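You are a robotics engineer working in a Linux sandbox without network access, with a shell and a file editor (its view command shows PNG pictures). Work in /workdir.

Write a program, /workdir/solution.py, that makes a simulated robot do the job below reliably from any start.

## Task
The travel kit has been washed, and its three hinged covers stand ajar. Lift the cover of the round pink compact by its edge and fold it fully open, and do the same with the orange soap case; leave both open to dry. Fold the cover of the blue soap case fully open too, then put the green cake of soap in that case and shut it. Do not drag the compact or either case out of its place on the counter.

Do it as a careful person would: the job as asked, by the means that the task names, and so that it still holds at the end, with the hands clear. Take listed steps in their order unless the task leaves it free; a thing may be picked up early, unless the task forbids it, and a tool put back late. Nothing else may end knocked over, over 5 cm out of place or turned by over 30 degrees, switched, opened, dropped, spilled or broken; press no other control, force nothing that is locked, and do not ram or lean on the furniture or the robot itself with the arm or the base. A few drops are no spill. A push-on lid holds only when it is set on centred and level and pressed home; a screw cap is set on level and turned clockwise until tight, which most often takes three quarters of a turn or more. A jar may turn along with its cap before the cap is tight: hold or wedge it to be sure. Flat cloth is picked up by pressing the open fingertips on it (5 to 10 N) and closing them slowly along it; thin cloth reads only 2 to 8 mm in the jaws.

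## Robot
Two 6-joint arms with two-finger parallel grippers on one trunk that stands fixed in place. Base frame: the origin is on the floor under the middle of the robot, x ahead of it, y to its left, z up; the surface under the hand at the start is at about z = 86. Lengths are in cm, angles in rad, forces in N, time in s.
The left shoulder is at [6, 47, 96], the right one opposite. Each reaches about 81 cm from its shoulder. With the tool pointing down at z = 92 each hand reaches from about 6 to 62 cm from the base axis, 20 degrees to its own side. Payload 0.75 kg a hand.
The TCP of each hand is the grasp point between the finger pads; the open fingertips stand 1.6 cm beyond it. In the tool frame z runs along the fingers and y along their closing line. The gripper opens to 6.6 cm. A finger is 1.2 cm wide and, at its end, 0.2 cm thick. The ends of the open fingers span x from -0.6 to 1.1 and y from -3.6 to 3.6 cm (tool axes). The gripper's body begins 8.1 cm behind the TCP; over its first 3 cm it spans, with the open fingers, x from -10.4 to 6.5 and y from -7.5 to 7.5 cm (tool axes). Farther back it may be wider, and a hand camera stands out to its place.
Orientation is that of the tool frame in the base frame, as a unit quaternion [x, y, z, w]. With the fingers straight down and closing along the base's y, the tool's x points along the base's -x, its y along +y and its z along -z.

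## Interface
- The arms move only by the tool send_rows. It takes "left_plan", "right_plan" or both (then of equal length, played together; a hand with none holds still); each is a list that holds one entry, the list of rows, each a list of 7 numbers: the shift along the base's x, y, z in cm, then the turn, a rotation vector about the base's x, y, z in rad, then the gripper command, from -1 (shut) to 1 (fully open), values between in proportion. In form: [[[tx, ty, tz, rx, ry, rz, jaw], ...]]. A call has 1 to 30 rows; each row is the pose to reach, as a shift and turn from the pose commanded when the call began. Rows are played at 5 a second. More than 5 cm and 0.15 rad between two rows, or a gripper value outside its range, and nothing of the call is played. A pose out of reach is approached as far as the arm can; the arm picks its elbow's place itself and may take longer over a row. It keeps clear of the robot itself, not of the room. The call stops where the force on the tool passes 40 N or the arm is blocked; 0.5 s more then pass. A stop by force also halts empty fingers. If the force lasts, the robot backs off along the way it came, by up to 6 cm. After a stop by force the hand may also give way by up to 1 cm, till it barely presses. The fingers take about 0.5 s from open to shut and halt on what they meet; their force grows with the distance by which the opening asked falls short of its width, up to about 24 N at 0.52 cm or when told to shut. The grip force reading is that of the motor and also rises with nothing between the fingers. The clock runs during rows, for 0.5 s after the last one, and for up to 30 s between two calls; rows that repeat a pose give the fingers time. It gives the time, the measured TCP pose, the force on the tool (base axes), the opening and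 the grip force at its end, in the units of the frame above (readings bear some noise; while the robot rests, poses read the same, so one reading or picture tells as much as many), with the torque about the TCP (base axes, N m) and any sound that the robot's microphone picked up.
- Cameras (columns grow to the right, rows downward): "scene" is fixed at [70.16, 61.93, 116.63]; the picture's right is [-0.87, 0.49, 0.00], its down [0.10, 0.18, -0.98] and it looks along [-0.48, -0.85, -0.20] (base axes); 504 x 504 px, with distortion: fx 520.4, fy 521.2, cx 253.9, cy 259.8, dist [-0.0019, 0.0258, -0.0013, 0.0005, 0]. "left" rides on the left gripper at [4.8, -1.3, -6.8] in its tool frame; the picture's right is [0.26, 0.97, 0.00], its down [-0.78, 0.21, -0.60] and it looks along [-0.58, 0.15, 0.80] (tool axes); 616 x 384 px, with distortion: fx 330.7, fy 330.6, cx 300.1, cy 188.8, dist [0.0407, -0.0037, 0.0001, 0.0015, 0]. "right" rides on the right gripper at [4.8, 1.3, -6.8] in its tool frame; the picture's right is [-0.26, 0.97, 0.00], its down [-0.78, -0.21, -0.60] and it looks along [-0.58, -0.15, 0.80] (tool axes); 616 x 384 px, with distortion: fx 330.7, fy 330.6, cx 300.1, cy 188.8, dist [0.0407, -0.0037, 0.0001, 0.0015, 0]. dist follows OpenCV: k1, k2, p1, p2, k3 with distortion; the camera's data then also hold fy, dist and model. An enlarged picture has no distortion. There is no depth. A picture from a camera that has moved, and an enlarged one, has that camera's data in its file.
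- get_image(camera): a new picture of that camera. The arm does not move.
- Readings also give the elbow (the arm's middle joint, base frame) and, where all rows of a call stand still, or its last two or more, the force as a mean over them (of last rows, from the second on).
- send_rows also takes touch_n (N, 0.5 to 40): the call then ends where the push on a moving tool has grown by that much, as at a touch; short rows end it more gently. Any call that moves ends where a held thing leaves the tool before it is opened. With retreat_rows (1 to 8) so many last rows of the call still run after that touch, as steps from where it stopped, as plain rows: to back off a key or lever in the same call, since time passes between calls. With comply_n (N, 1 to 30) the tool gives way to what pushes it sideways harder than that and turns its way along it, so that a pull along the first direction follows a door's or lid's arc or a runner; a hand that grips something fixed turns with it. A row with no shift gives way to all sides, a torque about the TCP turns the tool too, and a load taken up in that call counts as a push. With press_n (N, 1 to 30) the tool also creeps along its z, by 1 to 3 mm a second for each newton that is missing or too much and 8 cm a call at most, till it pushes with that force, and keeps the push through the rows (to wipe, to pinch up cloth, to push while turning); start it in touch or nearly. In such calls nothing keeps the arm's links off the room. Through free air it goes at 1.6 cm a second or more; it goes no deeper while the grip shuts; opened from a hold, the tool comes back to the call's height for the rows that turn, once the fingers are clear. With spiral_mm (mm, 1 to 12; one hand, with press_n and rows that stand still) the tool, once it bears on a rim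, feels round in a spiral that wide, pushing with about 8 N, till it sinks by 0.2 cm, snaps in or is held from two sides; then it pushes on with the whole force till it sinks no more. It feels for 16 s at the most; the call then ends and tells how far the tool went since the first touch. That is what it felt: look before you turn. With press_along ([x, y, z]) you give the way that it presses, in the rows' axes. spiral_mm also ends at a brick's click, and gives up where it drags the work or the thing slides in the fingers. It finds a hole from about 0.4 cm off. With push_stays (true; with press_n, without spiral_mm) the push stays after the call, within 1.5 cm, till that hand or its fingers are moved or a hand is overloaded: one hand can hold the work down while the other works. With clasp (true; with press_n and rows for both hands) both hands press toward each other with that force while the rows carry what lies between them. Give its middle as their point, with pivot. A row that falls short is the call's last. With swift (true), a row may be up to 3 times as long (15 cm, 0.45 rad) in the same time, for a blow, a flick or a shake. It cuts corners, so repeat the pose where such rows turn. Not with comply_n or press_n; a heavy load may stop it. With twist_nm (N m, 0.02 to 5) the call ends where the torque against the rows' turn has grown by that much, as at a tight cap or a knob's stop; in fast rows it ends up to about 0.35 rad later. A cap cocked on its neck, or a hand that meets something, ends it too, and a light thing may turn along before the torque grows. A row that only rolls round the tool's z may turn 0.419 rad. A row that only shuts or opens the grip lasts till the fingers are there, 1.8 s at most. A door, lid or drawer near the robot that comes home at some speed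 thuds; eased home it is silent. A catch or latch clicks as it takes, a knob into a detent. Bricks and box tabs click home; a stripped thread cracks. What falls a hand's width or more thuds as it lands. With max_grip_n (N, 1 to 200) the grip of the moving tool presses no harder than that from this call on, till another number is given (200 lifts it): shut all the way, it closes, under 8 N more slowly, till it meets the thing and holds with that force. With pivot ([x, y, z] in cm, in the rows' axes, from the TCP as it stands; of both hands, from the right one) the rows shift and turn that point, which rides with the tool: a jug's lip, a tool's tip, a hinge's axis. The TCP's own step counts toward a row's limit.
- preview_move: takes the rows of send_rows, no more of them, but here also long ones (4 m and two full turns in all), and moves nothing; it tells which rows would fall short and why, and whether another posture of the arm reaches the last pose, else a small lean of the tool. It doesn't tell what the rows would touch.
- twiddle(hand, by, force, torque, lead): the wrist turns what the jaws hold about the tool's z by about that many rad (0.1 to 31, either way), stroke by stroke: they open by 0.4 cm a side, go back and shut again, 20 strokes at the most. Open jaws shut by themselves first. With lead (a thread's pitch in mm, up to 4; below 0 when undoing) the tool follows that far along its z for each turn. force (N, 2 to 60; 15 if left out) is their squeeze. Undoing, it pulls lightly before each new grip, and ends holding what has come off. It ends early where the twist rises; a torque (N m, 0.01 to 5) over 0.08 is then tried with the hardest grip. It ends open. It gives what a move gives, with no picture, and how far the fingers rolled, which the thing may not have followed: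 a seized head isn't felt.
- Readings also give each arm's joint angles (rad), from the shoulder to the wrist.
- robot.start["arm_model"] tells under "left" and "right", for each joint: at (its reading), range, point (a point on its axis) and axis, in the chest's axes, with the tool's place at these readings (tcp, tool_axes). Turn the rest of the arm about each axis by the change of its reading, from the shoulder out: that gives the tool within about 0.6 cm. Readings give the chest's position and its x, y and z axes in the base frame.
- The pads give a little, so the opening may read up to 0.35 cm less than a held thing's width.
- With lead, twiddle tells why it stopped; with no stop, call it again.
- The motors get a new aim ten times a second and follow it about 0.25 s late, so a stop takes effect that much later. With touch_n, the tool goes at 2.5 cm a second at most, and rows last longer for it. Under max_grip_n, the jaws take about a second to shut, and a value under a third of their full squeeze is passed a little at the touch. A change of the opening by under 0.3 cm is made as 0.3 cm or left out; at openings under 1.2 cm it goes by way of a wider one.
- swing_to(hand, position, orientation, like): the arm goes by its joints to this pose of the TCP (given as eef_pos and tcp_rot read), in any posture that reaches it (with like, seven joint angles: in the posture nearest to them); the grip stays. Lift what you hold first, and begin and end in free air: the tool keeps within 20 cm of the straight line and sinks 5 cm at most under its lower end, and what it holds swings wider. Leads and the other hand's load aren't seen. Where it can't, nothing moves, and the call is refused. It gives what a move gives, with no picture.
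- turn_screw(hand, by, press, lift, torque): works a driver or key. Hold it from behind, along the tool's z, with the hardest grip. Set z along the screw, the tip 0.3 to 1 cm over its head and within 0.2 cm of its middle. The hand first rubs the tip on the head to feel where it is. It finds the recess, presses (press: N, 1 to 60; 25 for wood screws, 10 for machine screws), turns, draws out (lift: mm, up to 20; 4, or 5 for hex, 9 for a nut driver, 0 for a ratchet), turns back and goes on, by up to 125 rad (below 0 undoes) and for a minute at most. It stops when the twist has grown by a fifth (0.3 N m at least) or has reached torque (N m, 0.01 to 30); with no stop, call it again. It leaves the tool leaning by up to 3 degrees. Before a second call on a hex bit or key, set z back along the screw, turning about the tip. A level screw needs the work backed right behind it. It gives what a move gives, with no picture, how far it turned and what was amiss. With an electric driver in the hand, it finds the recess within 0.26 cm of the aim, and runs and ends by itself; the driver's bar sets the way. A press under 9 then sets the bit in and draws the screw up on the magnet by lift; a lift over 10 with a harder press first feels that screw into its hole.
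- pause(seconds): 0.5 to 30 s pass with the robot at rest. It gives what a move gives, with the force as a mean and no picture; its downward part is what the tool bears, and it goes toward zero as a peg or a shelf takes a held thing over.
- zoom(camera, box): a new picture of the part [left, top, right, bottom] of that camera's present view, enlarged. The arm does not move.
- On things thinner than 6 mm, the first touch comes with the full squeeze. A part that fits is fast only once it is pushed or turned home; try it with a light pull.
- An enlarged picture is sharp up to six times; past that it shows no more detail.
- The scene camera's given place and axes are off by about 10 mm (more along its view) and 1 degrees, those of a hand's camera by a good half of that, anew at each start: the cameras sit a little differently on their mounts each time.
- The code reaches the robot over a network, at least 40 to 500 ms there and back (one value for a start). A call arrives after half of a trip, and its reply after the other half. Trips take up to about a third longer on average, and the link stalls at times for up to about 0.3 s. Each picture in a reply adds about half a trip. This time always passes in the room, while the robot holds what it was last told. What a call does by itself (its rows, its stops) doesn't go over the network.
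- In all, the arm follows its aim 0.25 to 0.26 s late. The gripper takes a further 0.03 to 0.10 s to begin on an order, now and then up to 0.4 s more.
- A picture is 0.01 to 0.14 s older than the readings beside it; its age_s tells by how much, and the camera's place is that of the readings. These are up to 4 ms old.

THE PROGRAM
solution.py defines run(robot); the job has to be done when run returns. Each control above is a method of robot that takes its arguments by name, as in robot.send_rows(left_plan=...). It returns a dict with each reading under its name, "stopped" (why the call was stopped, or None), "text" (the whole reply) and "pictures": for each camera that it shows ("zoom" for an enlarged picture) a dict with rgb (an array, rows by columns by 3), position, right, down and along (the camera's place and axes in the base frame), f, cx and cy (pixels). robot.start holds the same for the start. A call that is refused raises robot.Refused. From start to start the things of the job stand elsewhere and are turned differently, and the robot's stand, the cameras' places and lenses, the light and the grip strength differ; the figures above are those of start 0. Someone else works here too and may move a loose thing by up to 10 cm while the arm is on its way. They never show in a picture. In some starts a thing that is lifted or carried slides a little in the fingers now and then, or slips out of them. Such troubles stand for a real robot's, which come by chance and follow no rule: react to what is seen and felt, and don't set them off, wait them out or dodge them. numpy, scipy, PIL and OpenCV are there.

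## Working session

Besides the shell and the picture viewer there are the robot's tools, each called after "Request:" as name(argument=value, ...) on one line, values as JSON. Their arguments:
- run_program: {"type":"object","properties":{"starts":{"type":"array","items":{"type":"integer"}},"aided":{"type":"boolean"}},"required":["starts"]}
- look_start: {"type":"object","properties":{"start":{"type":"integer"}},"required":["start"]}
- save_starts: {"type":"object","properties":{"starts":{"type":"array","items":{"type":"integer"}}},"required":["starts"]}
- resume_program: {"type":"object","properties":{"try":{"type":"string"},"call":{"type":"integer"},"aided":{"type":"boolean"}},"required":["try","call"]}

Start 0 reads:
time_s: 0.0
left_eef_pos: [27.36, 9.73, 110.32]
left_tcp_rot: [0.001, 1.0, 0.005, -0.004]
left_wrist_force: [1.2, -0.3, -0.5]
left_moment: [0.05, -0.01, -0.02]
left_finger_gap: 6.61
left_gripper_force: 0.0
left_joint angles: [1.051, 0.281, 0.0, 1.049, 0.002, 1.824, 1.049]
left_elbow: [13.0, 34.81, 123.21]
right_eef_pos: [29.27, -20.03, 114.13]
right_tcp_rot: [-0.001, 1.0, -0.003, -0.003]
right_wrist_force: [-0.5, -0.4, 0.9]
right_moment: [-0.05, 0.05, -0.01]
right_finger_gap: 6.61
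right_gripper_force: 0.0
right_joint angles: [0.859, 0.035, 0.0, 1.255, 0.002, 1.861, 0.857]
right_elbow: [10.6, -41.69, 125.81]
chest position: [-0.0, 0.01, 96.0]
chest axes: [[1.0, 0.0, 0.0], [0.0, 1.0, 0.0], [0.0, 0.0, 1.0]]
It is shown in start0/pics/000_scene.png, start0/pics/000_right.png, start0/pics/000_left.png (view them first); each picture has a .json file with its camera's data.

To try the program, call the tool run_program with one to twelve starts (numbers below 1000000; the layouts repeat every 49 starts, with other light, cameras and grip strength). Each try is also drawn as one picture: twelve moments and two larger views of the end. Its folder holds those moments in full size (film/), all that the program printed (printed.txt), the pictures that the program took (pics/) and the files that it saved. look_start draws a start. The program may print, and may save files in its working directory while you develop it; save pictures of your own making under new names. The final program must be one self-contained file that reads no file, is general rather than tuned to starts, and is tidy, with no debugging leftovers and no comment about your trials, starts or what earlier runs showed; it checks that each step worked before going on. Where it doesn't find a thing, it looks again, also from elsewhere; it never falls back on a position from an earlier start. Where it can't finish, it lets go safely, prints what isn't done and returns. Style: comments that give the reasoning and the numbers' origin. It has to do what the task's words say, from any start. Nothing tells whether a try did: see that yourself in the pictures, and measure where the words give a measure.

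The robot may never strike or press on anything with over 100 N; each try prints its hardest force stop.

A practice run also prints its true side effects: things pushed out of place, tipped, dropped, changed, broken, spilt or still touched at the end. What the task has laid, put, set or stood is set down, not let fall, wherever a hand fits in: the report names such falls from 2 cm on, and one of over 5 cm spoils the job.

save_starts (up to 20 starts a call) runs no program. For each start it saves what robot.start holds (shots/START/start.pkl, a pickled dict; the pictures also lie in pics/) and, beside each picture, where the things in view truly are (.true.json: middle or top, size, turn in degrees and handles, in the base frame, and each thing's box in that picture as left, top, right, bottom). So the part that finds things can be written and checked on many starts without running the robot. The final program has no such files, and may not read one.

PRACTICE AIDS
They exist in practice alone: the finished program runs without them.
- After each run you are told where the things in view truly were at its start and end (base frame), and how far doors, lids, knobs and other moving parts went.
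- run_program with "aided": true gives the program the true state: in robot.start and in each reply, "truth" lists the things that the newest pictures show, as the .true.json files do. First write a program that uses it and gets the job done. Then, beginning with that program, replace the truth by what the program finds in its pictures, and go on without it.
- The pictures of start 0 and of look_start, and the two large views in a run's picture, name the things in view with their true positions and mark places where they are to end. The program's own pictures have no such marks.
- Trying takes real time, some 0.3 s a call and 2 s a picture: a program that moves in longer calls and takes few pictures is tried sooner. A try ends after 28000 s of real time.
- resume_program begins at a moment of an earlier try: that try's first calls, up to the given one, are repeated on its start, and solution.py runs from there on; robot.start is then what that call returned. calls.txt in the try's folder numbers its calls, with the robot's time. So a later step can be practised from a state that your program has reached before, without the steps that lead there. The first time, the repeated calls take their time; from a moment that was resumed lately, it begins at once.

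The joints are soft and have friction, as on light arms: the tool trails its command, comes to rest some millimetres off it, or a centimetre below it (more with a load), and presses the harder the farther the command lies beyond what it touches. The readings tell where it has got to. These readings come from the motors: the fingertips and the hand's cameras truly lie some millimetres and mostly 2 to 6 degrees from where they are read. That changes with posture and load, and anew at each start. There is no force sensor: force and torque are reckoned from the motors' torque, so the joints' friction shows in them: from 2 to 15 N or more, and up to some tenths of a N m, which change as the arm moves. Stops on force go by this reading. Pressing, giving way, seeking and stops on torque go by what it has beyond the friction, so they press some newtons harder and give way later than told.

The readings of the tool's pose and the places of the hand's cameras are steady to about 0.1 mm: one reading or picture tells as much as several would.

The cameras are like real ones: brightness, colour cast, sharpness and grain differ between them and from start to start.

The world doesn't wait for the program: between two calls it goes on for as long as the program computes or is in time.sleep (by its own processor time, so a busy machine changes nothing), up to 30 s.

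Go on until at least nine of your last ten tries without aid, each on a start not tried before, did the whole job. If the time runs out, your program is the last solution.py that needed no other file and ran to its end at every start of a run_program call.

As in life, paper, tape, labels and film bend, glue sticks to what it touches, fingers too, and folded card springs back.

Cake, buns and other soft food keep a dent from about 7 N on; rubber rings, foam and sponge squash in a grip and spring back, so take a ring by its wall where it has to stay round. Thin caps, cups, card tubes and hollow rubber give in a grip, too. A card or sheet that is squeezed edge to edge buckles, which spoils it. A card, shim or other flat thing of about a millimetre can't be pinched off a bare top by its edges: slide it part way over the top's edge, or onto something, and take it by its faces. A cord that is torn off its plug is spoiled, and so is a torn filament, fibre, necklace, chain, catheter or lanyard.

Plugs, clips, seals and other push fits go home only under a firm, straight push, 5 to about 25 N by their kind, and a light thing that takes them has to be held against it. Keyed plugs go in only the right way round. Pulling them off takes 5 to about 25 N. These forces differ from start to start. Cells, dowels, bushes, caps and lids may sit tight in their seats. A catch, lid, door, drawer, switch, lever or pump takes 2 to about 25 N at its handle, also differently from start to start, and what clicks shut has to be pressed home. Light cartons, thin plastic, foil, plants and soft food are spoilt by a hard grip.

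```bash
cd /workdir; ls -laR . | head -50; cat start0/pics/*.json; nproc; python3 -c "import cv2, scipy, numpy, sys; print(cv2.__version__, scipy.__version__, numpy.__version__, sys.version)"
```

```text
.:
total 16
drwxr-xr-x  4 agent agent 4096 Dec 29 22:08 .
drwxr-xr-x 22 root  root  4096 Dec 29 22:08 ..
drwxr-xr-x  2 agent agent 4096 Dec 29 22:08 pics
drwxr-xr-x  3 agent agent 4096 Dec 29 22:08 start0

./pics:
total 8
drwxr-xr-x 2 agent agent 4096 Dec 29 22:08 .
drwxr-xr-x 4 agent agent 4096 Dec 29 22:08 ..

./start0:
total 12
drwxr-xr-x 3 agent agent 4096 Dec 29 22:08 .
drwxr-xr-x 4 agent agent 4096 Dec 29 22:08 ..
drwxr-xr-x 2 agent agent 4096 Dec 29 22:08 pics

./start0/pics:
total 1160
drwxr-xr-x 2 agent agent   4096 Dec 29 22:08 .
drwxr-xr-x 3 agent agent   4096 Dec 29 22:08 ..
-rw-r--r-- 1 agent agent    273 Jan  1  1970 000_left.json
-rw-r--r-- 1 agent agent 354581 Jan  1  1970 000_left.png
-rw-r--r-- 1 agent agent    277 Jan  1  1970 000_right.json
-rw-r--r-- 1 agent agent 354993 Jan  1  1970 000_right.png
-rw-r--r-- 1 agent agent    274 Jan  1  1970 000_scene.json
-rw-r--r-- 1 agent agent 454240 Jan  1  1970 000_scene.png
{"position": [22.67, 8.37, 117.22], "right": [-0.2556, 0.9667, 0.0115], "down": [0.7799, 0.1992, 0.5934], "along": [0.5714, 0.1606, -0.8048], "f": 330.7, "cx": 300.1, "cy": 188.8, "fy": 330.6, "dist": [0.0407, -0.0037, 0.0001, 0.0015, 0], "model": "radial", "age_s": 0.026}{"position": [24.64, -18.72, 120.94], "right": [0.2538, 0.9672, -0.0075], "down": [0.7802, -0.2001, 0.5926], "along": [0.5717, -0.1562, -0.8054], "f": 330.7, "cx": 300.1, "cy": 188.8, "fy": 330.6, "dist": [0.0407, -0.0037, 0.0001, 0.0015, 0], "model": "radial", "age_s": 0.049}{"position": [70.16, 61.93, 116.63], "right": [-0.8693, 0.4942, 0.0], "down": [0.1006, 0.1769, -0.9791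], "along": [-0.4839, -0.8511, -0.2035], "f": 520.4, "cx": 253.9, "cy": 259.8, "fy": 521.2, "dist": [-0.0019, 0.0258, -0.0013, 0.0005, 0], "model": "radial", "age_s": 0.05}2
4.12.0 1.16.1 2.3.5 3.13.15 (main, Aug  5 2026, 12:25:43) [GCC 15.3.0]
```

View /workdir/start0/pics/000_scene.png

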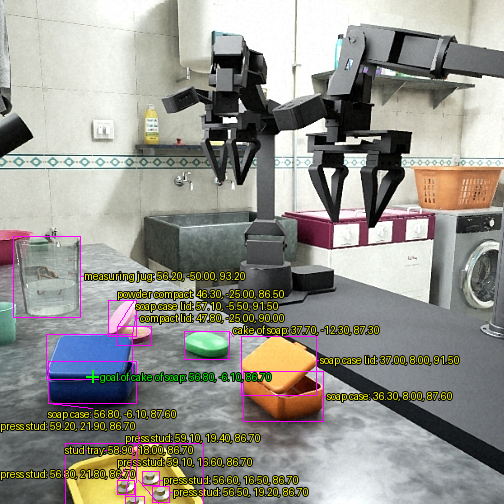

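View /workdir/start0/pics/000_left.png

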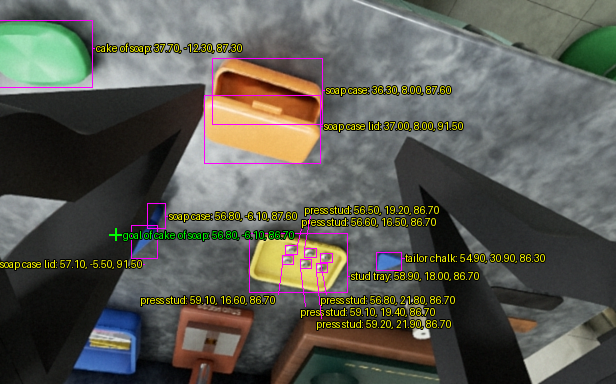

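View /workdir/start0/pics/000_right.png

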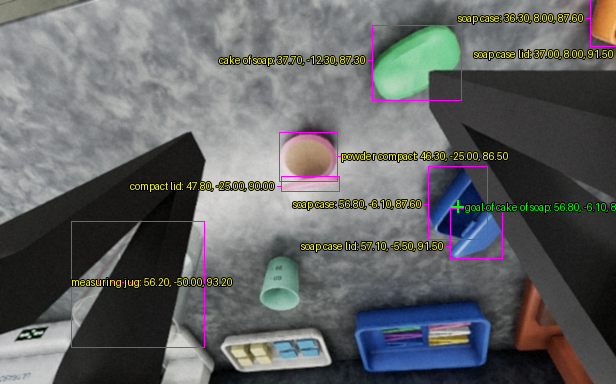

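Request:
save_starts(starts=[0,1,2,3,4,5,6,7,8,9,10,11,12,13,14,15,16,17,18,19])

```text
shots/0: start.pkl, pics/000_scene.true.json, pics/000_right.true.json, pics/000_left.true.json
shots/1: start.pkl, pics/000_scene.true.json, pics/000_right.true.json, pics/000_left.true.json
shots/2: start.pkl, pics/000_scene.true.json, pics/000_right.true.json, pics/000_left.true.json
shots/3: start.pkl, pics/000_scene.true.json, pics/000_right.true.json, pics/000_left.true.json
shots/4: start.pkl, pics/000_scene.true.json, pics/000_right.true.json, pics/000_left.true.json
shots/5: start.pkl, pics/000_scene.true.json, pics/000_right.true.json, pics/000_left.true.json
shots/6: start.pkl, pics/000_scene.true.json, pics/000_right.true.json, pics/000_left.true.json
shots/7: start.pkl, pics/000_scene.true.json, pics/000_right.true.json, pics/000_left.true.json
shots/8: start.pkl, pics/000_scene.true.json, pics/000_right.true.json, pics/000_left.true.json
shots/9: start.pkl, pics/000_scene.true.json, pics/000_right.true.json, pics/000_left.true.json
shots/10: start.pkl, pics/000_scene.true.json, pics/000_right.true.json, pics/000_left.true.json
shots/11: start.pkl, pics/000_scene.true.json, pics/000_right.true.json, pics/000_left.true.json
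shots/12: start.pkl, pics/000_scene.true.json, pics/000_right.true.json, pics/000_left.true.json
shots/13: start.pkl, pics/000_scene.true.json, pics/000_right.true.json, pics/000_left.true.json
shots/14: start.pkl, pics/000_scene.true.json, pics/000_right.true.json, pics/000_left.true.json
shots/15: start.pkl, pics/000_scene.true.json, pics/000_right.true.json, pics/000_left.true.json
shots/16: start.pkl, pics/000_scene.true.json, pics/000_right.true.json, pics/000_left.true.json
shots/17: start.pkl, pics/000_scene.true.json, pics/000_right.true.json, pics/000_left.true.json
shots/18: start.pkl, pics/000_scene.true.json, pics/000_right.true.json, pics/000_left.true.json
shots/19: start.pkl, pics/000_scene.true.json, pics/000_right.true.json, pics/000_left.true.json
```

```bash
cd /workdir; ls shots/0 shots/0/pics; cat shots/0/pics/000_scene.true.json; echo; python3 -c "
import pickle,pprint
d=pickle.load(open('shots/0/start.pkl','rb'))
for k,v in d.items():
    if k=='pictures':
        for c,p in v.items():
            print(c,{kk:(vv.shape if kk=='rgb' else vv) for kk,vv in p.items()})
    else: print(k,':',v)
"
```

```text
shots/0:
pics
start.pkl

shots/0/pics:
000_left.json
000_left.png
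000_left.true.json
000_right.json
000_right.png
000_right.true.json
000_scene.json
000_scene.png
000_scene.true.json
{"time_s": 0.0, "things": [{"name": "compact lid", "centre": [47.8, -25.0, 90.0], "handles": [[45.4, -25.0, 92.6]], "moves": "turns", "axis": [0.0, 1.0, 0.0], "pivot": [49.8, -25.0, 87.1], "now": 50.0, "shut_open": [0.0, 125.0], "box": [108, 300, 136, 336]}, {"name": "soap case lid", "centre": [57.1, -5.5, 91.5], "handles": [[55.5, -8.4, 93.1]], "moves": "turns", "axis": [-0.87, 0.5, 0.0], "pivot": [58.5, -3.1, 89.3], "now": 29.8, "shut_open": [0.0, 130.0], "box": [46, 334, 132, 379]}, {"name": "soap case lid", "centre": [37.0, 8.0, 91.5], "handles": [[33.6, 8.0, 93.1]], "moves": "turns", "axis": [0.0, 1.0, 0.0], "pivot": [39.7, 8.0, 89.3], "now": 29.8, "shut_open": [0.0, 130.0], "box": [241, 336, 316, 395]}, {"name": "cake of soap", "centre": [37.7, -12.3, 87.3], "size": [8.0, 5.2, 2.6], "yaw": 107.0, "tilt": 0, "foot_top_z": [86.0, 88.6], "box": [184, 331, 229, 359]}, {"name": "soap case", "centre": [56.8, -6.1, 87.6], "size": [10.0, 6.8, 3.2], "yaw": -30.0, "tilt": 0, "foot_top_z": [86.0, 89.2], "box": [48, 361, 136, 403]}, {"name": "soap case", "centre": [36.3, 8.0, 87.6], "size": [10.0, 6.8, 3.2], "yaw": -90.0, "tilt": 0, "foot_top_z": [86.0, 89.2], "box": [243, 371, 323, 421]}, {"name": "powder compact", "centre": [46.3, -25.0, 86.5], "size": [7.0, 7.0, 1.0], "yaw": -90.0, "tilt": 0, "foot_top_z": [86.0, 87.0], "box": [117, 326, 151, 345]}, {"name": "press stud", "centre": [56.6, 16.5, 86.7], "size": [1.6, 1.6, 0.7], "yaw": -96.0, "tilt": 0, "foot_top_z": [86.4, 87.1], "box": [142, 471, 159, 485]}, {"name": "press stud", "centre": [56.5, 19.2, 86.7], "size": [1.6, 1.6, 0.7], "yaw": -100.0, "tilt": 0, "foot_top_z": [86.4, 87.1], "box": [152, 486, 169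, 502]}, {"name": "press stud", "centre": [56.8, 21.8, 86.7], "size": [1.6, 1.6, 0.7], "yaw": -88.0, "tilt": 0, "foot_top_z": [86.4, 87.1], "box": [159, 504, 177, 520]}, {"name": "press stud", "centre": [59.1, 16.6, 86.7], "size": [1.6, 1.6, 0.7], "yaw": -91.0, "tilt": 0, "foot_top_z": [86.4, 87.1], "box": [117, 480, 134, 494]}, {"name": "stud tray", "centre": [58.9, 18.0, 86.7], "size": [12.0, 9.0, 1.4], "yaw": -90.0, "tilt": 0, "foot_top_z": [86.0, 87.4], "box": [65, 443, 203, 520]}, {"name": "press stud", "centre": [59.1, 19.4, 86.7], "size": [1.6, 1.6, 0.7], "yaw": -100.0, "tilt": 0, "foot_top_z": [86.4, 87.1], "box": [125, 496, 144, 512]}, {"name": "press stud", "centre": [59.2, 21.9, 86.7], "size": [1.6, 1.6, 0.7], "yaw": -99.0, "tilt": 0, "foot_top_z": [86.4, 87.1], "box": [134, 513, 152, 520]}, {"name": "tailor chalk", "centre": [54.9, 30.9, 86.3], "size": [3.7, 3.5, 0.7], "yaw": 20.0, "tilt": 0, "foot_top_z": [86.0, 86.7]}, {"name": "measuring jug", "centre": [56.2, -50.0, 93.2], "size": [17.3, 12.0, 14.5], "yaw": -60.0, "tilt": 0, "foot_top_z": [86.0, 100.5], "handles": [[60.3, -56.9, 94.0]], "box": [13, 236, 80, 317]}]}
stopped : None
text : time_s: 0.0
left_eef_pos: [27.36, 9.73, 110.32]
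left_tcp_rot: [0.001, 1.0, 0.005, -0.004]
left_wrist_force: [1.2, -0.3, -0.5]
left_moment: [0.05, -0.01, -0.02]
left_finger_gap: 6.61
left_gripper_force: 0.0
left_joint angles: [1.051, 0.281, 0.0, 1.049, 0.002, 1.824, 1.049]
left_elbow: [13.0, 34.81, 123.21]
right_eef_pos: [29.27, -20.03, 114.13]
right_tcp_rot: [-0.001, 1.0, -0.003, -0.003]
right_wrist_force: [-0.5, -0.4, 0.9]
right_moment: [-0.05, 0.05, -0.01]
right_finger_gap: 6.61
right_gripper_force: 0.0
right_joint angles: [0.859, 0.035, 0.0, 1.255, 0.002, 1.861, 0.857]
right_elbow: [10.6, -41.69, 125.81]
chest position: [-0.0, 0.01, 96.0]
chest axes: [[1.0, 0.0, 0.0], [0.0, 1.0, 0.0], [0.0, 0.0, 1.0]]
time_s : 0.0
left_eef_pos : [27.36, 9.73, 110.32]
left_tcp_rot : [0.001, 1.0, 0.005, -0.004]
left_wrist_force : [1.2, -0.3, -0.5]
left_moment : [0.05, -0.01, -0.02]
left_finger_gap : 6.61
left_gripper_force : 0.0
left_joint angles : [1.051, 0.281, 0.0, 1.049, 0.002, 1.824, 1.049]
left_elbow : [13.0, 34.81, 123.21]
right_eef_pos : [29.27, -20.03, 114.13]
right_tcp_rot : [-0.001, 1.0, -0.003, -0.003]
right_wrist_force : [-0.5, -0.4, 0.9]
right_moment : [-0.05, 0.05, -0.01]
right_finger_gap : 6.61
right_gripper_force : 0.0
right_joint angles : [0.859, 0.035, 0.0, 1.255, 0.002, 1.861, 0.857]
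right_elbow : [10.6, -41.69, 125.81]
chest position : [-0.0, 0.01, 96.0]
chest axes : [[1.0, 0.0, 0.0], [0.0, 1.0, 0.0], [0.0, 0.0, 1.0]]
scene {'position': array([ 70.16,  61.93, 116.63]), 'right': array([-0.8693,  0.4942,  0.    ]), 'down': array([ 0.1006,  0.1769, -0.9791]), 'along': array([-0.4839, -0.8511, -0.2035]), 'f': 520.4, 'cx': 253.9, 'cy': 259.8, 'fy': 521.2, 'dist': array([-0.0019,  0.0258, -0.0013,  0.0005,  0.    ]), 'model': 'radial', 'age_s': 0.05, 'rgb': (504, 504, 3)}
right {'position': array([ 24.64, -18.72, 120.94]), 'right': array([ 0.2538,  0.9672, -0.0075]), 'down': array([ 0.7802, -0.2001,  0.5926]), 'along': array([ 0.5717, -0.1562, -0.8054]), 'f': 330.7, 'cx': 300.1, 'cy': 188.8, 'fy': 330.6, 'dist': array([ 0.0407, -0.0037,  0.0001,  0.0015,  0.    ]), 'model': 'radial', 'age_s': 0.049, 'rgb': (384, 616, 3)}
left {'position': array([ 22.67,   8.37, 117.22]), 'right': array([-0.2556,  0.9667,  0.0115]), 'down': array([0.7799, 0.1992, 0.5934]), 'along': array([ 0.5714,  0.1606, -0.8048]), 'f': 330.7, 'cx': 300.1, 'cy': 188.8, 'fy': 330.6, 'dist': array([ 0.0407, -0.0037,  0.0001,  0.0015,  0.    ]), 'model': 'radial', 'age_s': 0.026, 'rgb': (384, 616, 3)}
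arm_model : {'left': {'at': [1.04999, 0.28135, 0.0, 1.04912, 0.00157, 1.82352, 1.04824], 'range': [[-3.05433, 3.05433], [-1.81514, 1.22173], [0.0, 0.0], [0.03491, 3.10669], [-3.05433, 3.05433], [-1.8326, 2.19911], [-3.05433, 3.05433]], 'point': [[6.0, 47.0, -4.81], [6.0, 47.0, 0.0], [6.0, 47.0, 0.0], [12.99, 34.81, 27.17], [22.66, 17.96, 31.93], [27.49, 9.54, 34.31], [27.41, 9.64, 23.83]], 'axis': [[0.0, 0.0, -1.0], [0.8674, 0.4976, 0.0], [0.0, 0.0, 0.0], [0.8674, 0.4976, 0.0], [-0.4833, 0.8425, -0.238], [0.8676, 0.4972, -0.0015], [0.0075, -0.01, 0.9999]], 'slides': [False, False, False, False, False, False, False], 'tcp': [27.35, 9.74, 14.33], 'tool_axes': [[-1.0, 0.0013, 0.0067], [0.0014, 0.9999, 0.01], [-0.0067, 0.01, -0.9999]]}, 'right': {'at': [0.858, 0.03403, 0.0, 1.25542, 0.00175, 1.86122, 0.85626], 'range': [[-3.05433, 3.05433], [-1.81514, 1.22173], [0.0, 0.0], [0.03491, 3.10669], [-3.05433, 3.05433], [-1.8326, 2.19911], [-3.05433, 3.05433]], 'point': [[6.0, -47.0, -4.8], [6.0, -47.0, 0.0], [6.0, -47.0, 0.0], [10.56, -41.72, 29.78], [23.13, -27.19, 35.33], [29.41, -19.92, 38.1], [29.33, -19.98, 27.63]], 'axis': [[0.0, 0.0, 1.0], [-0.7565, 0.654, 0.0], [0.0, 0.0, 0.0], [-0.7565, 0.654, 0.0], [0.6283, 0.7268, 0.2775], [-0.7568, 0.6536, 0.0017], [-0.0073, -0.0058, -1.0]], 'slides': [False, False, False, False, False, False, False], 'tcp': [29.27, -20.04, 18.13], 'tool_axes': [[-1.0, -0.0014, 0.0065], [-0.0015, 1.0, -0.0058], [-0.0065, -0.0058, -1.0]]}}
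```

Request:
save_starts(starts=[20,21,22,23,24,25,26,27,28,29,30,31,32,33,34,35,36,37,38,39])

```text
shots/20: start.pkl, pics/000_scene.true.json, pics/000_right.true.json, pics/000_left.true.json
shots/21: start.pkl, pics/000_scene.true.json, pics/000_right.true.json, pics/000_left.true.json
shots/22: start.pkl, pics/000_scene.true.json, pics/000_right.true.json, pics/000_left.true.json
shots/23: start.pkl, pics/000_scene.true.json, pics/000_right.true.json, pics/000_left.true.json
shots/24: start.pkl, pics/000_scene.true.json, pics/000_right.true.json, pics/000_left.true.json
shots/25: start.pkl, pics/000_scene.true.json, pics/000_right.true.json, pics/000_left.true.json
shots/26: start.pkl, pics/000_scene.true.json, pics/000_right.true.json, pics/000_left.true.json
shots/27: start.pkl, pics/000_scene.true.json, pics/000_right.true.json, pics/000_left.true.json
shots/28: start.pkl, pics/000_scene.true.json, pics/000_right.true.json, pics/000_left.true.json
shots/29: start.pkl, pics/000_scene.true.json, pics/000_right.true.json, pics/000_left.true.json
shots/30: start.pkl, pics/000_scene.true.json, pics/000_right.true.json, pics/000_left.true.json
shots/31: start.pkl, pics/000_scene.true.json, pics/000_right.true.json, pics/000_left.true.json
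shots/32: start.pkl, pics/000_scene.true.json, pics/000_right.true.json, pics/000_left.true.json
shots/33: start.pkl, pics/000_scene.true.json, pics/000_right.true.json, pics/000_left.true.json
shots/34: start.pkl, pics/000_scene.true.json, pics/000_right.true.json, pics/000_left.true.json
shots/35: start.pkl, pics/000_scene.true.json, pics/000_right.true.json, pics/000_left.true.json
shots/36: start.pkl, pics/000_scene.true.json, pics/000_right.true.json, pics/000_left.true.json
shots/37: start.pkl, pics/000_scene.true.json, pics/000_right.true.json, pics/000_left.true.json
shots/38: start.pkl, pics/000_scene.true.json, pics/000_right.true.json, pics/000_left.true.json
shots/39: start.pkl, pics/000_scene.true.json, pics/000_right.true.json, pics/000_left.true.json
```

```bash
cd /workdir; cat > summ.py <<'E'
import json,pickle,glob,os,sys
import numpy as np
for s in sorted(int(x) for x in os.listdir('shots')):
    d=pickle.load(open(f'shots/{s}/start.pkl','rb'))
    th={}
    for c in ['scene','left','right']:
        for t in json.load(open(f'shots/{s}/pics/000_{c}.true.json'))['things']:
            th[(t['name'],tuple(t['centre']))]=t
    print('==',s,'L',d['left_eef_pos'],'R',d['right_eef_pos'],'scene',d['pictures']['scene']['position'], 'chest',d['chest position'])
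    o=[]
    for k,t in sorted(th.items()):
        if t['name'] in('compact lid','soap case lid'):
            print('   ',t['name'],t['centre'],'h',t['handles'],'ax',t['axis'],'piv',t['pivot'],t['now'],t['shut_open'])
        elif t['name'] in('cake of soap','soap case','powder compact'):
            print('   ',t['name'],t['centre'],t['size'],t['yaw'],t['foot_top_z'])
        else: o.append((t['name'],t['centre'][:2],t.get('foot_top_z',[0,0])[1]))
    print('    other',[x for x in o if x[0]!='press stud'])
E
python3 summ.py | head -150
```

```text
== 0 L [27.36, 9.73, 110.32] R [29.27, -20.03, 114.13] scene [ 70.16  61.93 116.63] chest [-0.0, 0.01, 96.0]
    cake of soap [37.7, -12.3, 87.3] [8.0, 5.2, 2.6] 107.0 [86.0, 88.6]
    compact lid [47.8, -25.0, 90.0] h [[45.4, -25.0, 92.6]] ax [0.0, 1.0, 0.0] piv [49.8, -25.0, 87.1] 50.0 [0.0, 125.0]
    powder compact [46.3, -25.0, 86.5] [7.0, 7.0, 1.0] -90.0 [86.0, 87.0]
    soap case [36.3, 8.0, 87.6] [10.0, 6.8, 3.2] -90.0 [86.0, 89.2]
    soap case [56.8, -6.1, 87.6] [10.0, 6.8, 3.2] -30.0 [86.0, 89.2]
    soap case lid [37.0, 8.0, 91.5] h [[33.6, 8.0, 93.1]] ax [0.0, 1.0, 0.0] piv [39.7, 8.0, 89.3] 29.8 [0.0, 130.0]
    soap case lid [57.1, -5.5, 91.5] h [[55.5, -8.4, 93.1]] ax [-0.87, 0.5, 0.0] piv [58.5, -3.1, 89.3] 29.8 [0.0, 130.0]
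    other [('measuring jug', [56.2, -50.0], 100.5), ('stud tray', [58.9, 18.0], 87.4), ('tailor chalk', [54.9, 30.9], 86.7)]
== 1 L [31.44, 16.42, 107.86] R [33.45, -70.96, 106.42] scene [-44.11  70.39 126.5 ] chest [0.01, 0.01, 96.0]
    cake of soap [40.5, -13.4, 87.3] [8.0, 5.2, 2.6] 13.0 [86.0, 88.6]
    compact lid [54.0, -15.0, 90.0] h [[51.6, -15.0, 92.6]] ax [0.0, 1.0, 0.0] piv [56.0, -15.0, 87.1] 50.0 [0.0, 125.0]
    soap case [42.5, 18.0, 87.6] [10.0, 6.8, 3.2] -90.0 [86.0, 89.2]
    soap case [56.5, 4.0, 87.6] [10.0, 6.8, 3.2] -142.0 [86.0, 89.2]
    soap case lid [43.2, 18.0, 91.5] h [[39.8, 18.0, 93.1]] ax [0.0, 1.0, 0.0] piv [45.9, 18.0, 89.3] 29.8 [0.0, 130.0]
    soap case lid [56.9, 3.4, 91.5] h [[54.8, 6.1, 93.1]] ax [0.78, 0.62, 0.0] piv [58.6, 1.3, 89.3] 29.8 [0.0, 130.0]
    other [('cleaner start button', [67.3, -85.0], 0), ('folded glasses', [59.4, -62.0], 90.1), ('silver bangle', [60.4, -78.0], 87.2), ('stud tray', [53.9, 28.0], 87.4)]
== 2 L [27.93, 21.85, 115.29] R [38.63, -63.3, 106.36] scene [  3.48  68.18 127.41] chest [-0.01, -0.01, 95.99]
    cake of soap [35.9, 13.0, 87.3] [8.0, 5.2, 2.6] 31.0 [86.0, 88.6]
    compact lid [51.2, 0.0, 90.0] h [[48.8, 0.0, 92.6]] ax [0.0, 1.0, 0.0] piv [53.2, 0.0, 87.1] 50.0 [0.0, 125.0]
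    powder compact [49.7, 0.0, 86.5] [7.0, 7.0, 1.0] -90.0 [86.0, 87.0]
    soap case [39.7, 33.0, 87.6] [10.0, 6.8, 3.2] -90.0 [86.0, 89.2]
    soap case [61.5, 14.8, 87.6] [10.0, 6.8, 3.2] 145.0 [86.0, 89.2]
    soap case lid [40.4, 33.0, 91.5] h [[37.0, 33.0, 93.1]] ax [0.0, 1.0, 0.0] piv [43.1, 33.0, 89.3] 29.8 [0.0, 130.0]
    soap case lid [61.1, 14.2, 91.5] h [[63.1, 17.0, 93.1]] ax [0.82, -0.58, 0.0] piv [59.5, 12.0, 89.3] 29.8 [0.0, 130.0]
    other [('cleaner start button', [67.3, -70.0], 0), ('folded glasses', [56.6, -47.0], 90.1), ('silver bangle', [57.6, -63.0], 87.2), ('soaking bowl', [56.9, -85.0], 94.1), ('sponge', [45.0, -100.0], 0), ('tank lid', [76.8, -63.0], 0), ('ultrasonic cleaner', [75.4, -63.0], 97.5)]
== 3 L [27.0, 10.51, 107.78] R [33.57, -70.9, 106.98] scene [ 54.52  59.54 131.22] chest [0.01, 0.0, 96.0]
    cake of soap [33.6, -1.1, 87.3] [8.0, 5.2, 2.6] 163.0 [86.0, 88.6]
    compact lid [46.5, -16.3, 90.0] h [[44.1, -16.3, 92.6]] ax [0.0, 1.0, 0.0] piv [48.5, -16.3, 87.1] 50.0 [0.0, 125.0]
    soap case [35.0, 16.7, 87.6] [10.0, 6.8, 3.2] -90.0 [86.0, 89.2]
    soap case [50.2, 3.5, 87.6] [10.0, 6.8, 3.2] 52.0 [86.0, 89.2]
    soap case lid [35.7, 16.7, 91.5] h [[32.3, 16.7, 93.1]] ax [0.0, 1.0, 0.0] piv [38.4, 16.7, 89.3] 29.8 [0.0, 130.0]
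    soap case lid [49.6, 3.9, 91.5] h [[52.3, 1.8, 93.1]] ax [-0.62, -0.78, 0.0] piv [47.5, 5.6, 89.3] 29.8 [0.0, 130.0]
    other [('folded glasses', [51.9, -63.3], 90.1), ('silver bangle', [52.9, -79.3], 87.2), ('stud tray', [53.9, 18.0], 87.4), ('tailor chalk', [49.9, 30.9], 86.7)]
== 4 L [30.05, 47.03, 115.82] R [29.15, -30.07, 117.57] scene [-53.8  -33.39 117.09] chest [-0.01, 0.01, 96.01]
    cake of soap [23.8, -26.8, 87.3] [8.0, 5.2, 2.6] -53.0 [86.0, 88.6]
    compact lid [46.5, -31.2, 90.0] h [[44.1, -31.2, 92.6]] ax [0.0, 1.0, 0.0] piv [48.5, -31.2, 87.1] 50.0 [0.0, 125.0]
    powder compact [45.0, -31.2, 86.5] [7.0, 7.0, 1.0] -90.0 [86.0, 87.0]
    soap case [35.0, 1.8, 87.6] [10.0, 6.8, 3.2] -90.0 [86.0, 89.2]
    soap case [45.3, -13.9, 87.6] [10.0, 6.8, 3.2] 6.0 [86.0, 89.2]
    soap case lid [35.7, 1.8, 91.5] h [[32.3, 1.8, 93.1]] ax [0.0, 1.0, 0.0] piv [38.4, 1.8, 89.3] 29.8 [0.0, 130.0]
    soap case lid [45.2, -13.2, 91.5] h [[45.6, -16.6, 93.1]] ax [-0.99, -0.1, 0.0] piv [44.9, -10.5, 89.3] 29.8 [0.0, 130.0]
    other [('bobbin', [58.9, 33.0], 87.2), ('leather tab', [51.9, 55.0], 86.4), ('leather tab', [58.9, 56.0], 86.4), ('measuring jug', [54.9, -56.2], 100.5), ('tailor chalk', [49.9, 30.9], 86.7), ('thimble', [48.9, 45.0], 88.2), ('thread spool', [50.9, 39.0], 91.2), ('thread spool', [58.9, 40.0], 91.2)]
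== 5 L [27.1, 10.44, 107.82] R [27.88, -7.81, 107.73] scene [ 50.27  68.27 124.96] chest [-0.01, -0.01, 96.0]
    cake of soap [25.5, 0.4, 87.3] [8.0, 5.2, 2.6] 110.0 [86.0, 88.6]
    compact lid [46.5, -13.6, 90.0] h [[44.1, -13.6, 92.6]] ax [0.0, 1.0, 0.0] piv [48.5, -13.6, 87.1] 50.0 [0.0, 125.0]
    powder compact [45.0, -13.6, 86.5] [7.0, 7.0, 1.0] -90.0 [86.0, 87.0]
    soap case [35.0, 19.4, 87.6] [10.0, 6.8, 3.2] -90.0 [86.0, 89.2]
    soap case [47.2, 2.5, 87.6] [10.0, 6.8, 3.2] -91.0 [86.0, 89.2]
    soap case lid [35.7, 19.4, 91.5] h [[32.3, 19.4, 93.1]] ax [0.0, 1.0, 0.0] piv [38.4, 19.4, 89.3] 29.8 [0.0, 130.0]
    soap case lid [47.9, 2.5, 91.5] h [[44.5, 2.6, 93.1]] ax [0.02, 1.0, 0.0] piv [50.6, 2.4, 89.3] 29.8 [0.0, 130.0]
    other [('dosing cup', [64.9, -22.6], 92.0), ('measuring jug', [54.9, -38.6], 100.5), ('stud tray', [53.9, 23.0], 87.4)]
== 6 L [27.42, 9.54, 107.72] R [30.82, -17.54, 111.97] scene [ 60.66 -75.46 123.04] chest [0.01, 0.01, 95.99]
    cake of soap [38.7, -13.0, 87.3] [8.0, 5.2, 2.6] -118.0 [86.0, 88.6]
    compact lid [58.3, -25.0, 90.0] h [[55.9, -25.0, 92.6]] ax [0.0, 1.0, 0.0] piv [60.3, -25.0, 87.1] 50.0 [0.0, 125.0]
    powder compact [56.8, -25.0, 86.5] [7.0, 7.0, 1.0] -90.0 [86.0, 87.0]
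    soap case [46.8, 8.0, 87.6] [10.0, 6.8, 3.2] -90.0 [86.0, 89.2]
    soap case [58.4, -2.6, 87.6] [10.0, 6.8, 3.2] -100.0 [86.0, 89.2]
    soap case lid [47.5, 8.0, 91.5] h [[44.1, 8.0, 93.1]] ax [0.0, 1.0, 0.0] piv [50.2, 8.0, 89.3] 29.8 [0.0, 130.0]
    soap case lid [59.1, -2.7, 91.5] h [[55.7, -2.1, 93.1]] ax [0.17, 0.99, 0.0] piv [61.8, -3.2, 89.3] 29.8 [0.0, 130.0]
    other [('stud tray', [58.9, 18.0], 87.4), ('tailor chalk', [54.9, 30.9], 86.7)]
== 7 L [26.34, 12.18, 107.83] R [26.87, -11.02, 111.32] scene [ 60.03 -64.32 132.95] chest [-0.01, 0.01, 96.0]
    cake of soap [37.3, -10.5, 87.3] [8.0, 5.2, 2.6] -131.0 [86.0, 88.6]
    compact lid [51.5, -14.1, 90.0] h [[49.1, -14.1, 92.6]] ax [0.0, 1.0, 0.0] piv [53.5, -14.1, 87.1] 50.0 [0.0, 125.0]
    powder compact [50.0, -14.1, 86.5] [7.0, 7.0, 1.0] -90.0 [86.0, 87.0]
    soap case [40.0, 18.9, 87.6] [10.0, 6.8, 3.2] -90.0 [86.0, 89.2]
    soap case [57.9, 1.3, 87.6] [10.0, 6.8, 3.2] -50.0 [86.0, 89.2]
    soap case lid [40.7, 18.9, 91.5] h [[37.3, 18.9, 93.1]] ax [0.0, 1.0, 0.0] piv [43.4, 18.9, 89.3] 29.8 [0.0, 130.0]
    soap case lid [58.4, 1.8, 91.5] h [[55.8, -0.4, 93.1]] ax [-0.64, 0.76, 0.0] piv [60.5, 3.5, 89.3] 29.8 [0.0, 130.0]
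    other [('stud tray', [58.9, 18.0], 87.4), ('tailor chalk', [54.9, 30.9], 86.7), ('thread spool', [55.9, 39.0], 91.2)]
== 8 L [31.17, 16.86, 107.88] R [27.15, -10.04, 107.72] scene [ 17.28 106.35 130.57] chest [-0.03, 0.01, 95.99]
    cake of soap [35.3, 1.8, 87.3] [8.0, 5.2, 2.6] 179.0 [86.0, 88.6]
    compact lid [46.5, -15.5, 90.0] h [[44.1, -15.5, 92.6]] ax [0.0, 1.0, 0.0] piv [48.5, -15.5, 87.1] 50.0 [0.0, 125.0]
    powder compact [45.0, -15.5, 86.5] [7.0, 7.0, 1.0] -90.0 [86.0, 87.0]
    soap case [35.0, 17.5, 87.6] [10.0, 6.8, 3.2] -90.0 [86.0, 89.2]
    soap case [53.1, 8.8, 87.6] [10.0, 6.8, 3.2] 31.0 [86.0, 89.2]
    soap case lid [35.7, 17.5, 91.5] h [[32.3, 17.5, 93.1]] ax [0.0, 1.0, 0.0] piv [38.4, 17.5, 89.3] 29.8 [0.0, 130.0]
    soap case lid [52.7, 9.4, 91.5] h [[54.5, 6.5, 93.1]] ax [-0.85, -0.52, 0.0] piv [51.3, 11.7, 89.3] 29.8 [0.0, 130.0]
    other [('press lever', [67.7, 14.0], 0), ('stud tray', [53.9, 23.0], 87.4), ('tailor chalk', [49.9, 35.9], 86.7)]
== 9 L [27.17, 10.24, 107.77] R [27.93, -7.84, 109.74] scene [ 41.75  63.89 121.7 ] chest [-0.02, -0.01, 96.01]
    cake of soap [24.3, -3.0, 87.3] [8.0, 5.2, 2.6] -49.0 [86.0, 88.6]
    compact lid [35.6, -20.0, 90.0] h [[33.2, -20.0, 92.6]] ax [0.0, 1.0, 0.0] piv [37.6, -20.0, 87.1] 50.0 [0.0, 125.0]
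    powder compact [34.1, -20.0, 86.5] [7.0, 7.0, 1.0] -90.0 [86.0, 87.0]
    soap case [24.1, 13.0, 87.6] [10.0, 6.8, 3.2] -90.0 [86.0, 89.2]
    soap case [35.5, 6.2, 87.6] [10.0, 6.8, 3.2] -116.0 [86.0, 89.2]
    soap case lid [24.8, 13.0, 91.5] h [[21.4, 13.0, 93.1]] ax [0.0, 1.0, 0.0] piv [27.5, 13.0, 89.3] 29.8 [0.0, 130.0]
    soap case lid [36.1, 5.9, 91.5] h [[33.1, 7.4, 93.1]] ax [0.44, 0.9, 0.0] piv [38.5, 4.7, 89.3] 29.8 [0.0, 130.0]
    other [('dosing cup', [54.0, -29.0], 92.0), ('measuring jug', [44.0, -45.0], 100.5), ('stud tray', [53.9, 23.0], 87.4)]
== 10 L [29.0, 1.86, 107.66] R [30.69, -28.42, 114.7] scene [ 84.6  -71.47 127.48] chest [0.01, -0.01, 96.01]
    cake of soap [41.7, -23.0, 87.3] [8.0, 5.2, 2.6] -32.0 [86.0, 88.6]
    compact lid [52.9, -30.0, 90.0] h [[50.5, -30.0, 92.6]] ax [0.0, 1.0, 0.0] piv [54.9, -30.0, 87.1] 50.0 [0.0, 125.0]
    powder compact [51.4, -30.0, 86.5] [7.0, 7.0, 1.0] -90.0 [86.0, 87.0]
    soap case [41.4, 3.0, 87.6] [10.0, 6.8, 3.2] -90.0 [86.0, 89.2]
    soap case [62.6, -15.5, 87.6] [10.0, 6.8, 3.2] -112.0 [86.0, 89.2]
    soap case lid [42.1, 3.0, 91.5] h [[38.7, 3.0, 93.1]] ax [0.0, 1.0, 0.0] piv [44.8, 3.0, 89.3] 29.8 [0.0, 130.0]
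    soap case lid [63.2, -15.8, 91.5] h [[60.1, -14.5, 93.1]] ax [0.38, 0.92, 0.0] piv [65.7, -16.8, 89.3] 29.8 [0.0, 130.0]
    other [('press lever', [67.7, 4.0], 0), ('stud tray', [53.9, 13.0], 87.4), ('tailor chalk', [49.9, 25.9], 86.7)]
== 11 L [28.25, 6.69, 107.67] R [30.81, -17.54, 110.64] scene [ 77.21  85.57 130.15] chest [-0.01, -0.01, 96.02]
    cake of soap [34.2, -8.9, 87.3] [8.0, 5.2, 2.6] -86.0 [86.0, 88.6]
    compact lid [44.3, -25.0, 90.0] h [[41.9, -25.0, 92.6]] ax [0.0, 1.0, 0.0] piv [46.3, -25.0, 87.1] 50.0 [0.0, 125.0]
    powder compact [42.8, -25.0, 86.5] [7.0, 7.0, 1.0] -90.0 [86.0, 87.0]
    soap case [32.8, 8.0, 87.6] [10.0, 6.8, 3.2] -90.0 [86.0, 89.2]
    soap case [43.7, 3.2, 87.6] [10.0, 6.8, 3.2] -65.0 [86.0, 89.2]
    soap case lid [33.5, 8.0, 91.5] h [[30.1, 8.0, 93.1]] ax [0.0, 1.0, 0.0] piv [36.2, 8.0, 89.3] 29.8 [0.0, 130.0]
    soap case lid [44.3, 3.5, 91.5] h [[41.3, 2.1, 93.1]] ax [-0.43, 0.9, 0.0] piv [46.8, 4.6, 89.3] 29.8 [0.0, 130.0]
    other [('dosing cup', [62.7, -34.0], 92.0), ('stud tray', [58.9, 18.0], 87.4), ('tailor chalk', [54.9, 30.9], 86.7)]
== 12 L [26.68, 11.43, 107.79] R [32.77, -71.72, 106.43] scene [ 76.88  93.29 121.07] chest [-0.0, 0.01, 96.01]
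    cake of soap [36.6, -3.8, 87.3] [8.0, 5.2, 2.6] 135.0 [86.0, 88.6]
    compact lid [51.5, -16.4, 90.0] h [[49.1, -16.4, 92.6]] ax [0.0, 1.0, 0.0] piv [53.5, -16.4, 87.1] 50.0 [0.0, 125.0]
    soap case [40.0, 16.6, 87.6] [10.0, 6.8, 3.2] -90.0 [86.0, 89.2]
    soap case [52.3, 1.0, 87.6] [10.0, 6.8, 3.2] -35.0 [86.0, 89.2]
    soap case lid [40.7, 16.6, 91.5] h [[37.3, 16.6, 93.1]] ax [0.0, 1.0, 0.0] piv [43.4, 16.6, 89.3] 29.8 [0.0, 130.0]
    soap case lid [52.7, 1.6, 91.5] h [[50.8, -1.2, 93.1]] ax [-0.82, 0.58, 0.0] piv [54.3, 3.8, 89.3] 29.8 [0.0, 130.0]
    other [('folded glasses', [56.9, -63.4], 90.1), ('silver bangle', [57.9, -79.4], 87.2), ('stud tray', [58.9, 18.0], 87.4), ('tailor chalk', [54.9, 30.9], 86.7)]
== 13 L [27.15, 10.25, 107.77] R [26.98, -10.67, 111.46] scene [  38.99 -107.9   126.34] chest [0.0, 0.01, 95.99]
    cake of soap [29.3, -0.8, 87.3] [8.0, 5.2, 2.6] -38.0 [86.0, 88.6]
    compact lid [46.5, -16.6, 90.0] h [[44.1, -16.6, 92.6]] ax [0.0, 1.0, 0.0] piv [48.5, -16.6, 87.1] 50.0 [0.0, 125.0]
    powder compact [45.0, -16.6, 86.5] [7.0, 7.0, 1.0] -90.0 [86.0, 87.0]
    soap case [35.0, 16.4, 87.6] [10.0, 6.8, 3.2] -90.0 [86.0, 89.2]
    soap case [52.9, 2.4, 87.6] [10.0, 6.8, 3.2] -135.0 [86.0, 89.2]
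    soap case lid [35.7, 16.4, 91.5] h [[32.3, 16.4, 93.1]] ax [0.0, 1.0, 0.0] piv [38.4, 16.4, 89.3] 29.8 [0.0, 130.0]
    soap case lid [53.4, 1.9, 91.5] h [[51.0, 4.3, 93.1]] ax [0.71, 0.71, 0.0] piv [55.3, 0.0, 89.3] 29.8 [0.0, 130.0]
    other [('press lever', [67.7, 14.0], 0), ('stud tray', [53.9, 23.0], 87.4), ('tailor chalk', [49.9, 35.9], 86.7)]
== 14 L [28.43, 5.84, 107.72] R [34.29, -24.05, 107.9] scene [-33.5  -48.99 133.29] chest [-0.01, -0.01, 95.99]
    cake of soap [26.2, -14.0, 87.3] [8.0, 5.2, 2.6] -90.0 [86.0, 88.6]
    compact lid [35.3, -20.0, 90.0] h [[32.9, -20.0, 92.6]] ax [0.0, 1.0, 0.0] piv [37.3, -20.0, 87.1] 50.0 [0.0, 125.0]
    powder compact [33.8, -20.0, 86.5] [7.0, 7.0, 1.0] -90.0 [86.0, 87.0]
    soap case [23.8, 13.0, 87.6] [10.0, 6.8, 3.2] -90.0 [86.0, 89.2]
    soap case [42.1, -7.1, 87.6] [10.0, 6.8, 3.2] 104.0 [86.0, 89.2]
    soap case lid [24.5, 13.0, 91.5] h [[21.1, 13.0, 93.1]] ax [0.0, 1.0, 0.0] piv [27.2, 13.0, 89.3] 29.8 [0.0, 130.0]
    soap case lid [41.4, -7.3, 91.5] h [[44.7, -6.5, 93.1]] ax [0.24, -0.97, 0.0] piv [38.8, -7.9, 89.3] 29.8 [0.0, 130.0]
    other [('dosing cup', [53.7, -29.0], 92.0), ('measuring jug', [43.7, -45.0], 100.5), ('platform top drawer', [44.2, -25.0], 0), ('stud tray', [53.9, 23.0], 87.4)]
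== 15 L [34.44, 23.8, 107.88] R [38.28, -63.92, 106.3] scene [ 17.9  101.46 146.29] chest [-0.0, 0.01, 96.01]
    cake of soap [33.2, 7.8, 87.3] [8.0, 5.2, 2.6] 67.0 [86.0, 88.6]
    compact lid [46.5, -4.0, 90.0] h [[44.1, -4.0, 92.6]] ax [0.0, 1.0, 0.0] piv [48.5, -4.0, 87.1] 50.0 [0.0, 125.0]
    soap case [35.0, 29.0, 87.6] [10.0, 6.8, 3.2] -90.0 [86.0, 89.2]
    soap case [56.8, 14.6, 87.6] [10.0, 6.8, 3.2] 113.0 [86.0, 89.2]
    soap case lid [35.7, 29.0, 91.5] h [[32.3, 29.0, 93.1]] ax [0.0, 1.0, 0.0] piv [38.4, 29.0, 89.3] 29.8 [0.0, 130.0]
    soap case lid [56.2, 14.3, 91.5] h [[59.3, 15.7, 93.1]] ax [0.39, -0.92, 0.0] piv [53.7, 13.3, 89.3] 29.8 [0.0, 130.0]
    other [('folded glasses', [51.9, -51.0], 90.1), ('silver bangle', [52.9, -67.0], 87.2), ('stud tray', [53.9, 28.0], 87.4), ('tailor chalk', [49.9, 40.9], 86.7)]
== 16 L [27.03, 10.63, 107.83] R [26.45, -11.92, 110.36] scene [ 70.55  88.86 137.54] chest [-0.0, -0.01, 95.98]
    cake of soap [24.5, -9.9, 87.3] [8.0, 5.2, 2.6] -34.0 [86.0, 88.6]
    compact lid [37.6, -20.0, 90.0] h [[35.2, -20.0, 92.6]] ax [0.0, 1.0, 0.0] piv [39.6, -20.0, 87.1] 50.0 [0.0, 125.0]
    powder compact [36.1, -20.0, 86.5] [7.0, 7.0, 1.0] -90.0 [86.0, 87.0]
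    soap case [26.1, 13.0, 87.6] [10.0, 6.8, 3.2] -90.0 [86.0, 89.2]
    soap case [39.0, 0.5, 87.6] [10.0, 6.8, 3.2] -143.0 [86.0, 89.2]
    soap case lid [26.8, 13.0, 91.5] h [[23.4, 13.0, 93.1]] ax [0.0, 1.0, 0.0] piv [29.5, 13.0, 89.3] 29.8 [0.0, 130.0]
    soap case lid [39.4, -0.1, 91.5] h [[37.4, 2.7, 93.1]] ax [0.8, 0.6, 0.0] piv [41.0, -2.2, 89.3] 29.8 [0.0, 130.0]
    other [('dosing cup', [56.0, -29.0], 92.0), ('measuring jug', [46.0, -45.0], 100.5), ('stud tray', [53.9, 23.0], 87.4)]
== 17 L [28.62, 20.82, 111.1] R [28.28, -6.63, 110.6] scene [ 26.34  74.34 119.88] chest [0.0, 0.01, 95.99]Traceback (most recent call last):
  File "/workdir/summ.py", line 13, in <module>
    print('   ',t['name'],t['centre'],'h',t['handles'],'ax',t['axis'],'piv',t['pivot'],t['now'],t['shut_open'])
    ~~~~~^^^^^^^^^^^^^^^^^^^^^^^^^^^^^^^^^^^^^^^^^^^^^^^^^^^^^^^^^^^^^^^^^^^^^^^^^^^^^^^^^^^^^^^^^^^^^^^^^^^^^^
BrokenPipeError: [Errno 32] Broken pipe
```

Request:
save_starts(starts=[40,41,42,43,44,45,46,47,48,49,50,51,52,53,54,55,56,57,58,59])

```text
shots/40: start.pkl, pics/000_scene.true.json, pics/000_right.true.json, pics/000_left.true.json
shots/41: start.pkl, pics/000_scene.true.json, pics/000_right.true.json, pics/000_left.true.json
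shots/42: start.pkl, pics/000_scene.true.json, pics/000_right.true.json, pics/000_left.true.json
shots/43: start.pkl, pics/000_scene.true.json, pics/000_right.true.json, pics/000_left.true.json
shots/44: start.pkl, pics/000_scene.true.json, pics/000_right.true.json, pics/000_left.true.json
shots/45: start.pkl, pics/000_scene.true.json, pics/000_right.true.json, pics/000_left.true.json
shots/46: start.pkl, pics/000_scene.true.json, pics/000_right.true.json, pics/000_left.true.json
shots/47: start.pkl, pics/000_scene.true.json, pics/000_right.true.json, pics/000_left.true.json
shots/48: start.pkl, pics/000_scene.true.json, pics/000_right.true.json, pics/000_left.true.json
shots/49: start.pkl, pics/000_scene.true.json, pics/000_right.true.json, pics/000_left.true.json
shots/50: start.pkl, pics/000_scene.true.json, pics/000_right.true.json, pics/000_left.true.json
shots/51: start.pkl, pics/000_scene.true.json, pics/000_right.true.json, pics/000_left.true.json
shots/52: start.pkl, pics/000_scene.true.json, pics/000_right.true.json, pics/000_left.true.json
shots/53: start.pkl, pics/000_scene.true.json, pics/000_right.true.json, pics/000_left.true.json
shots/54: start.pkl, pics/000_scene.true.json, pics/000_right.true.json, pics/000_left.true.json
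shots/55: start.pkl, pics/000_scene.true.json, pics/000_right.true.json, pics/000_left.true.json
shots/56: start.pkl, pics/000_scene.true.json, pics/000_right.true.json, pics/000_left.true.json
shots/57: start.pkl, pics/000_scene.true.json, pics/000_right.true.json, pics/000_left.true.json
shots/58: start.pkl, pics/000_scene.true.json, pics/000_right.true.json, pics/000_left.true.json
shots/59: start.pkl, pics/000_scene.true.json, pics/000_right.true.json, pics/000_left.true.json
```

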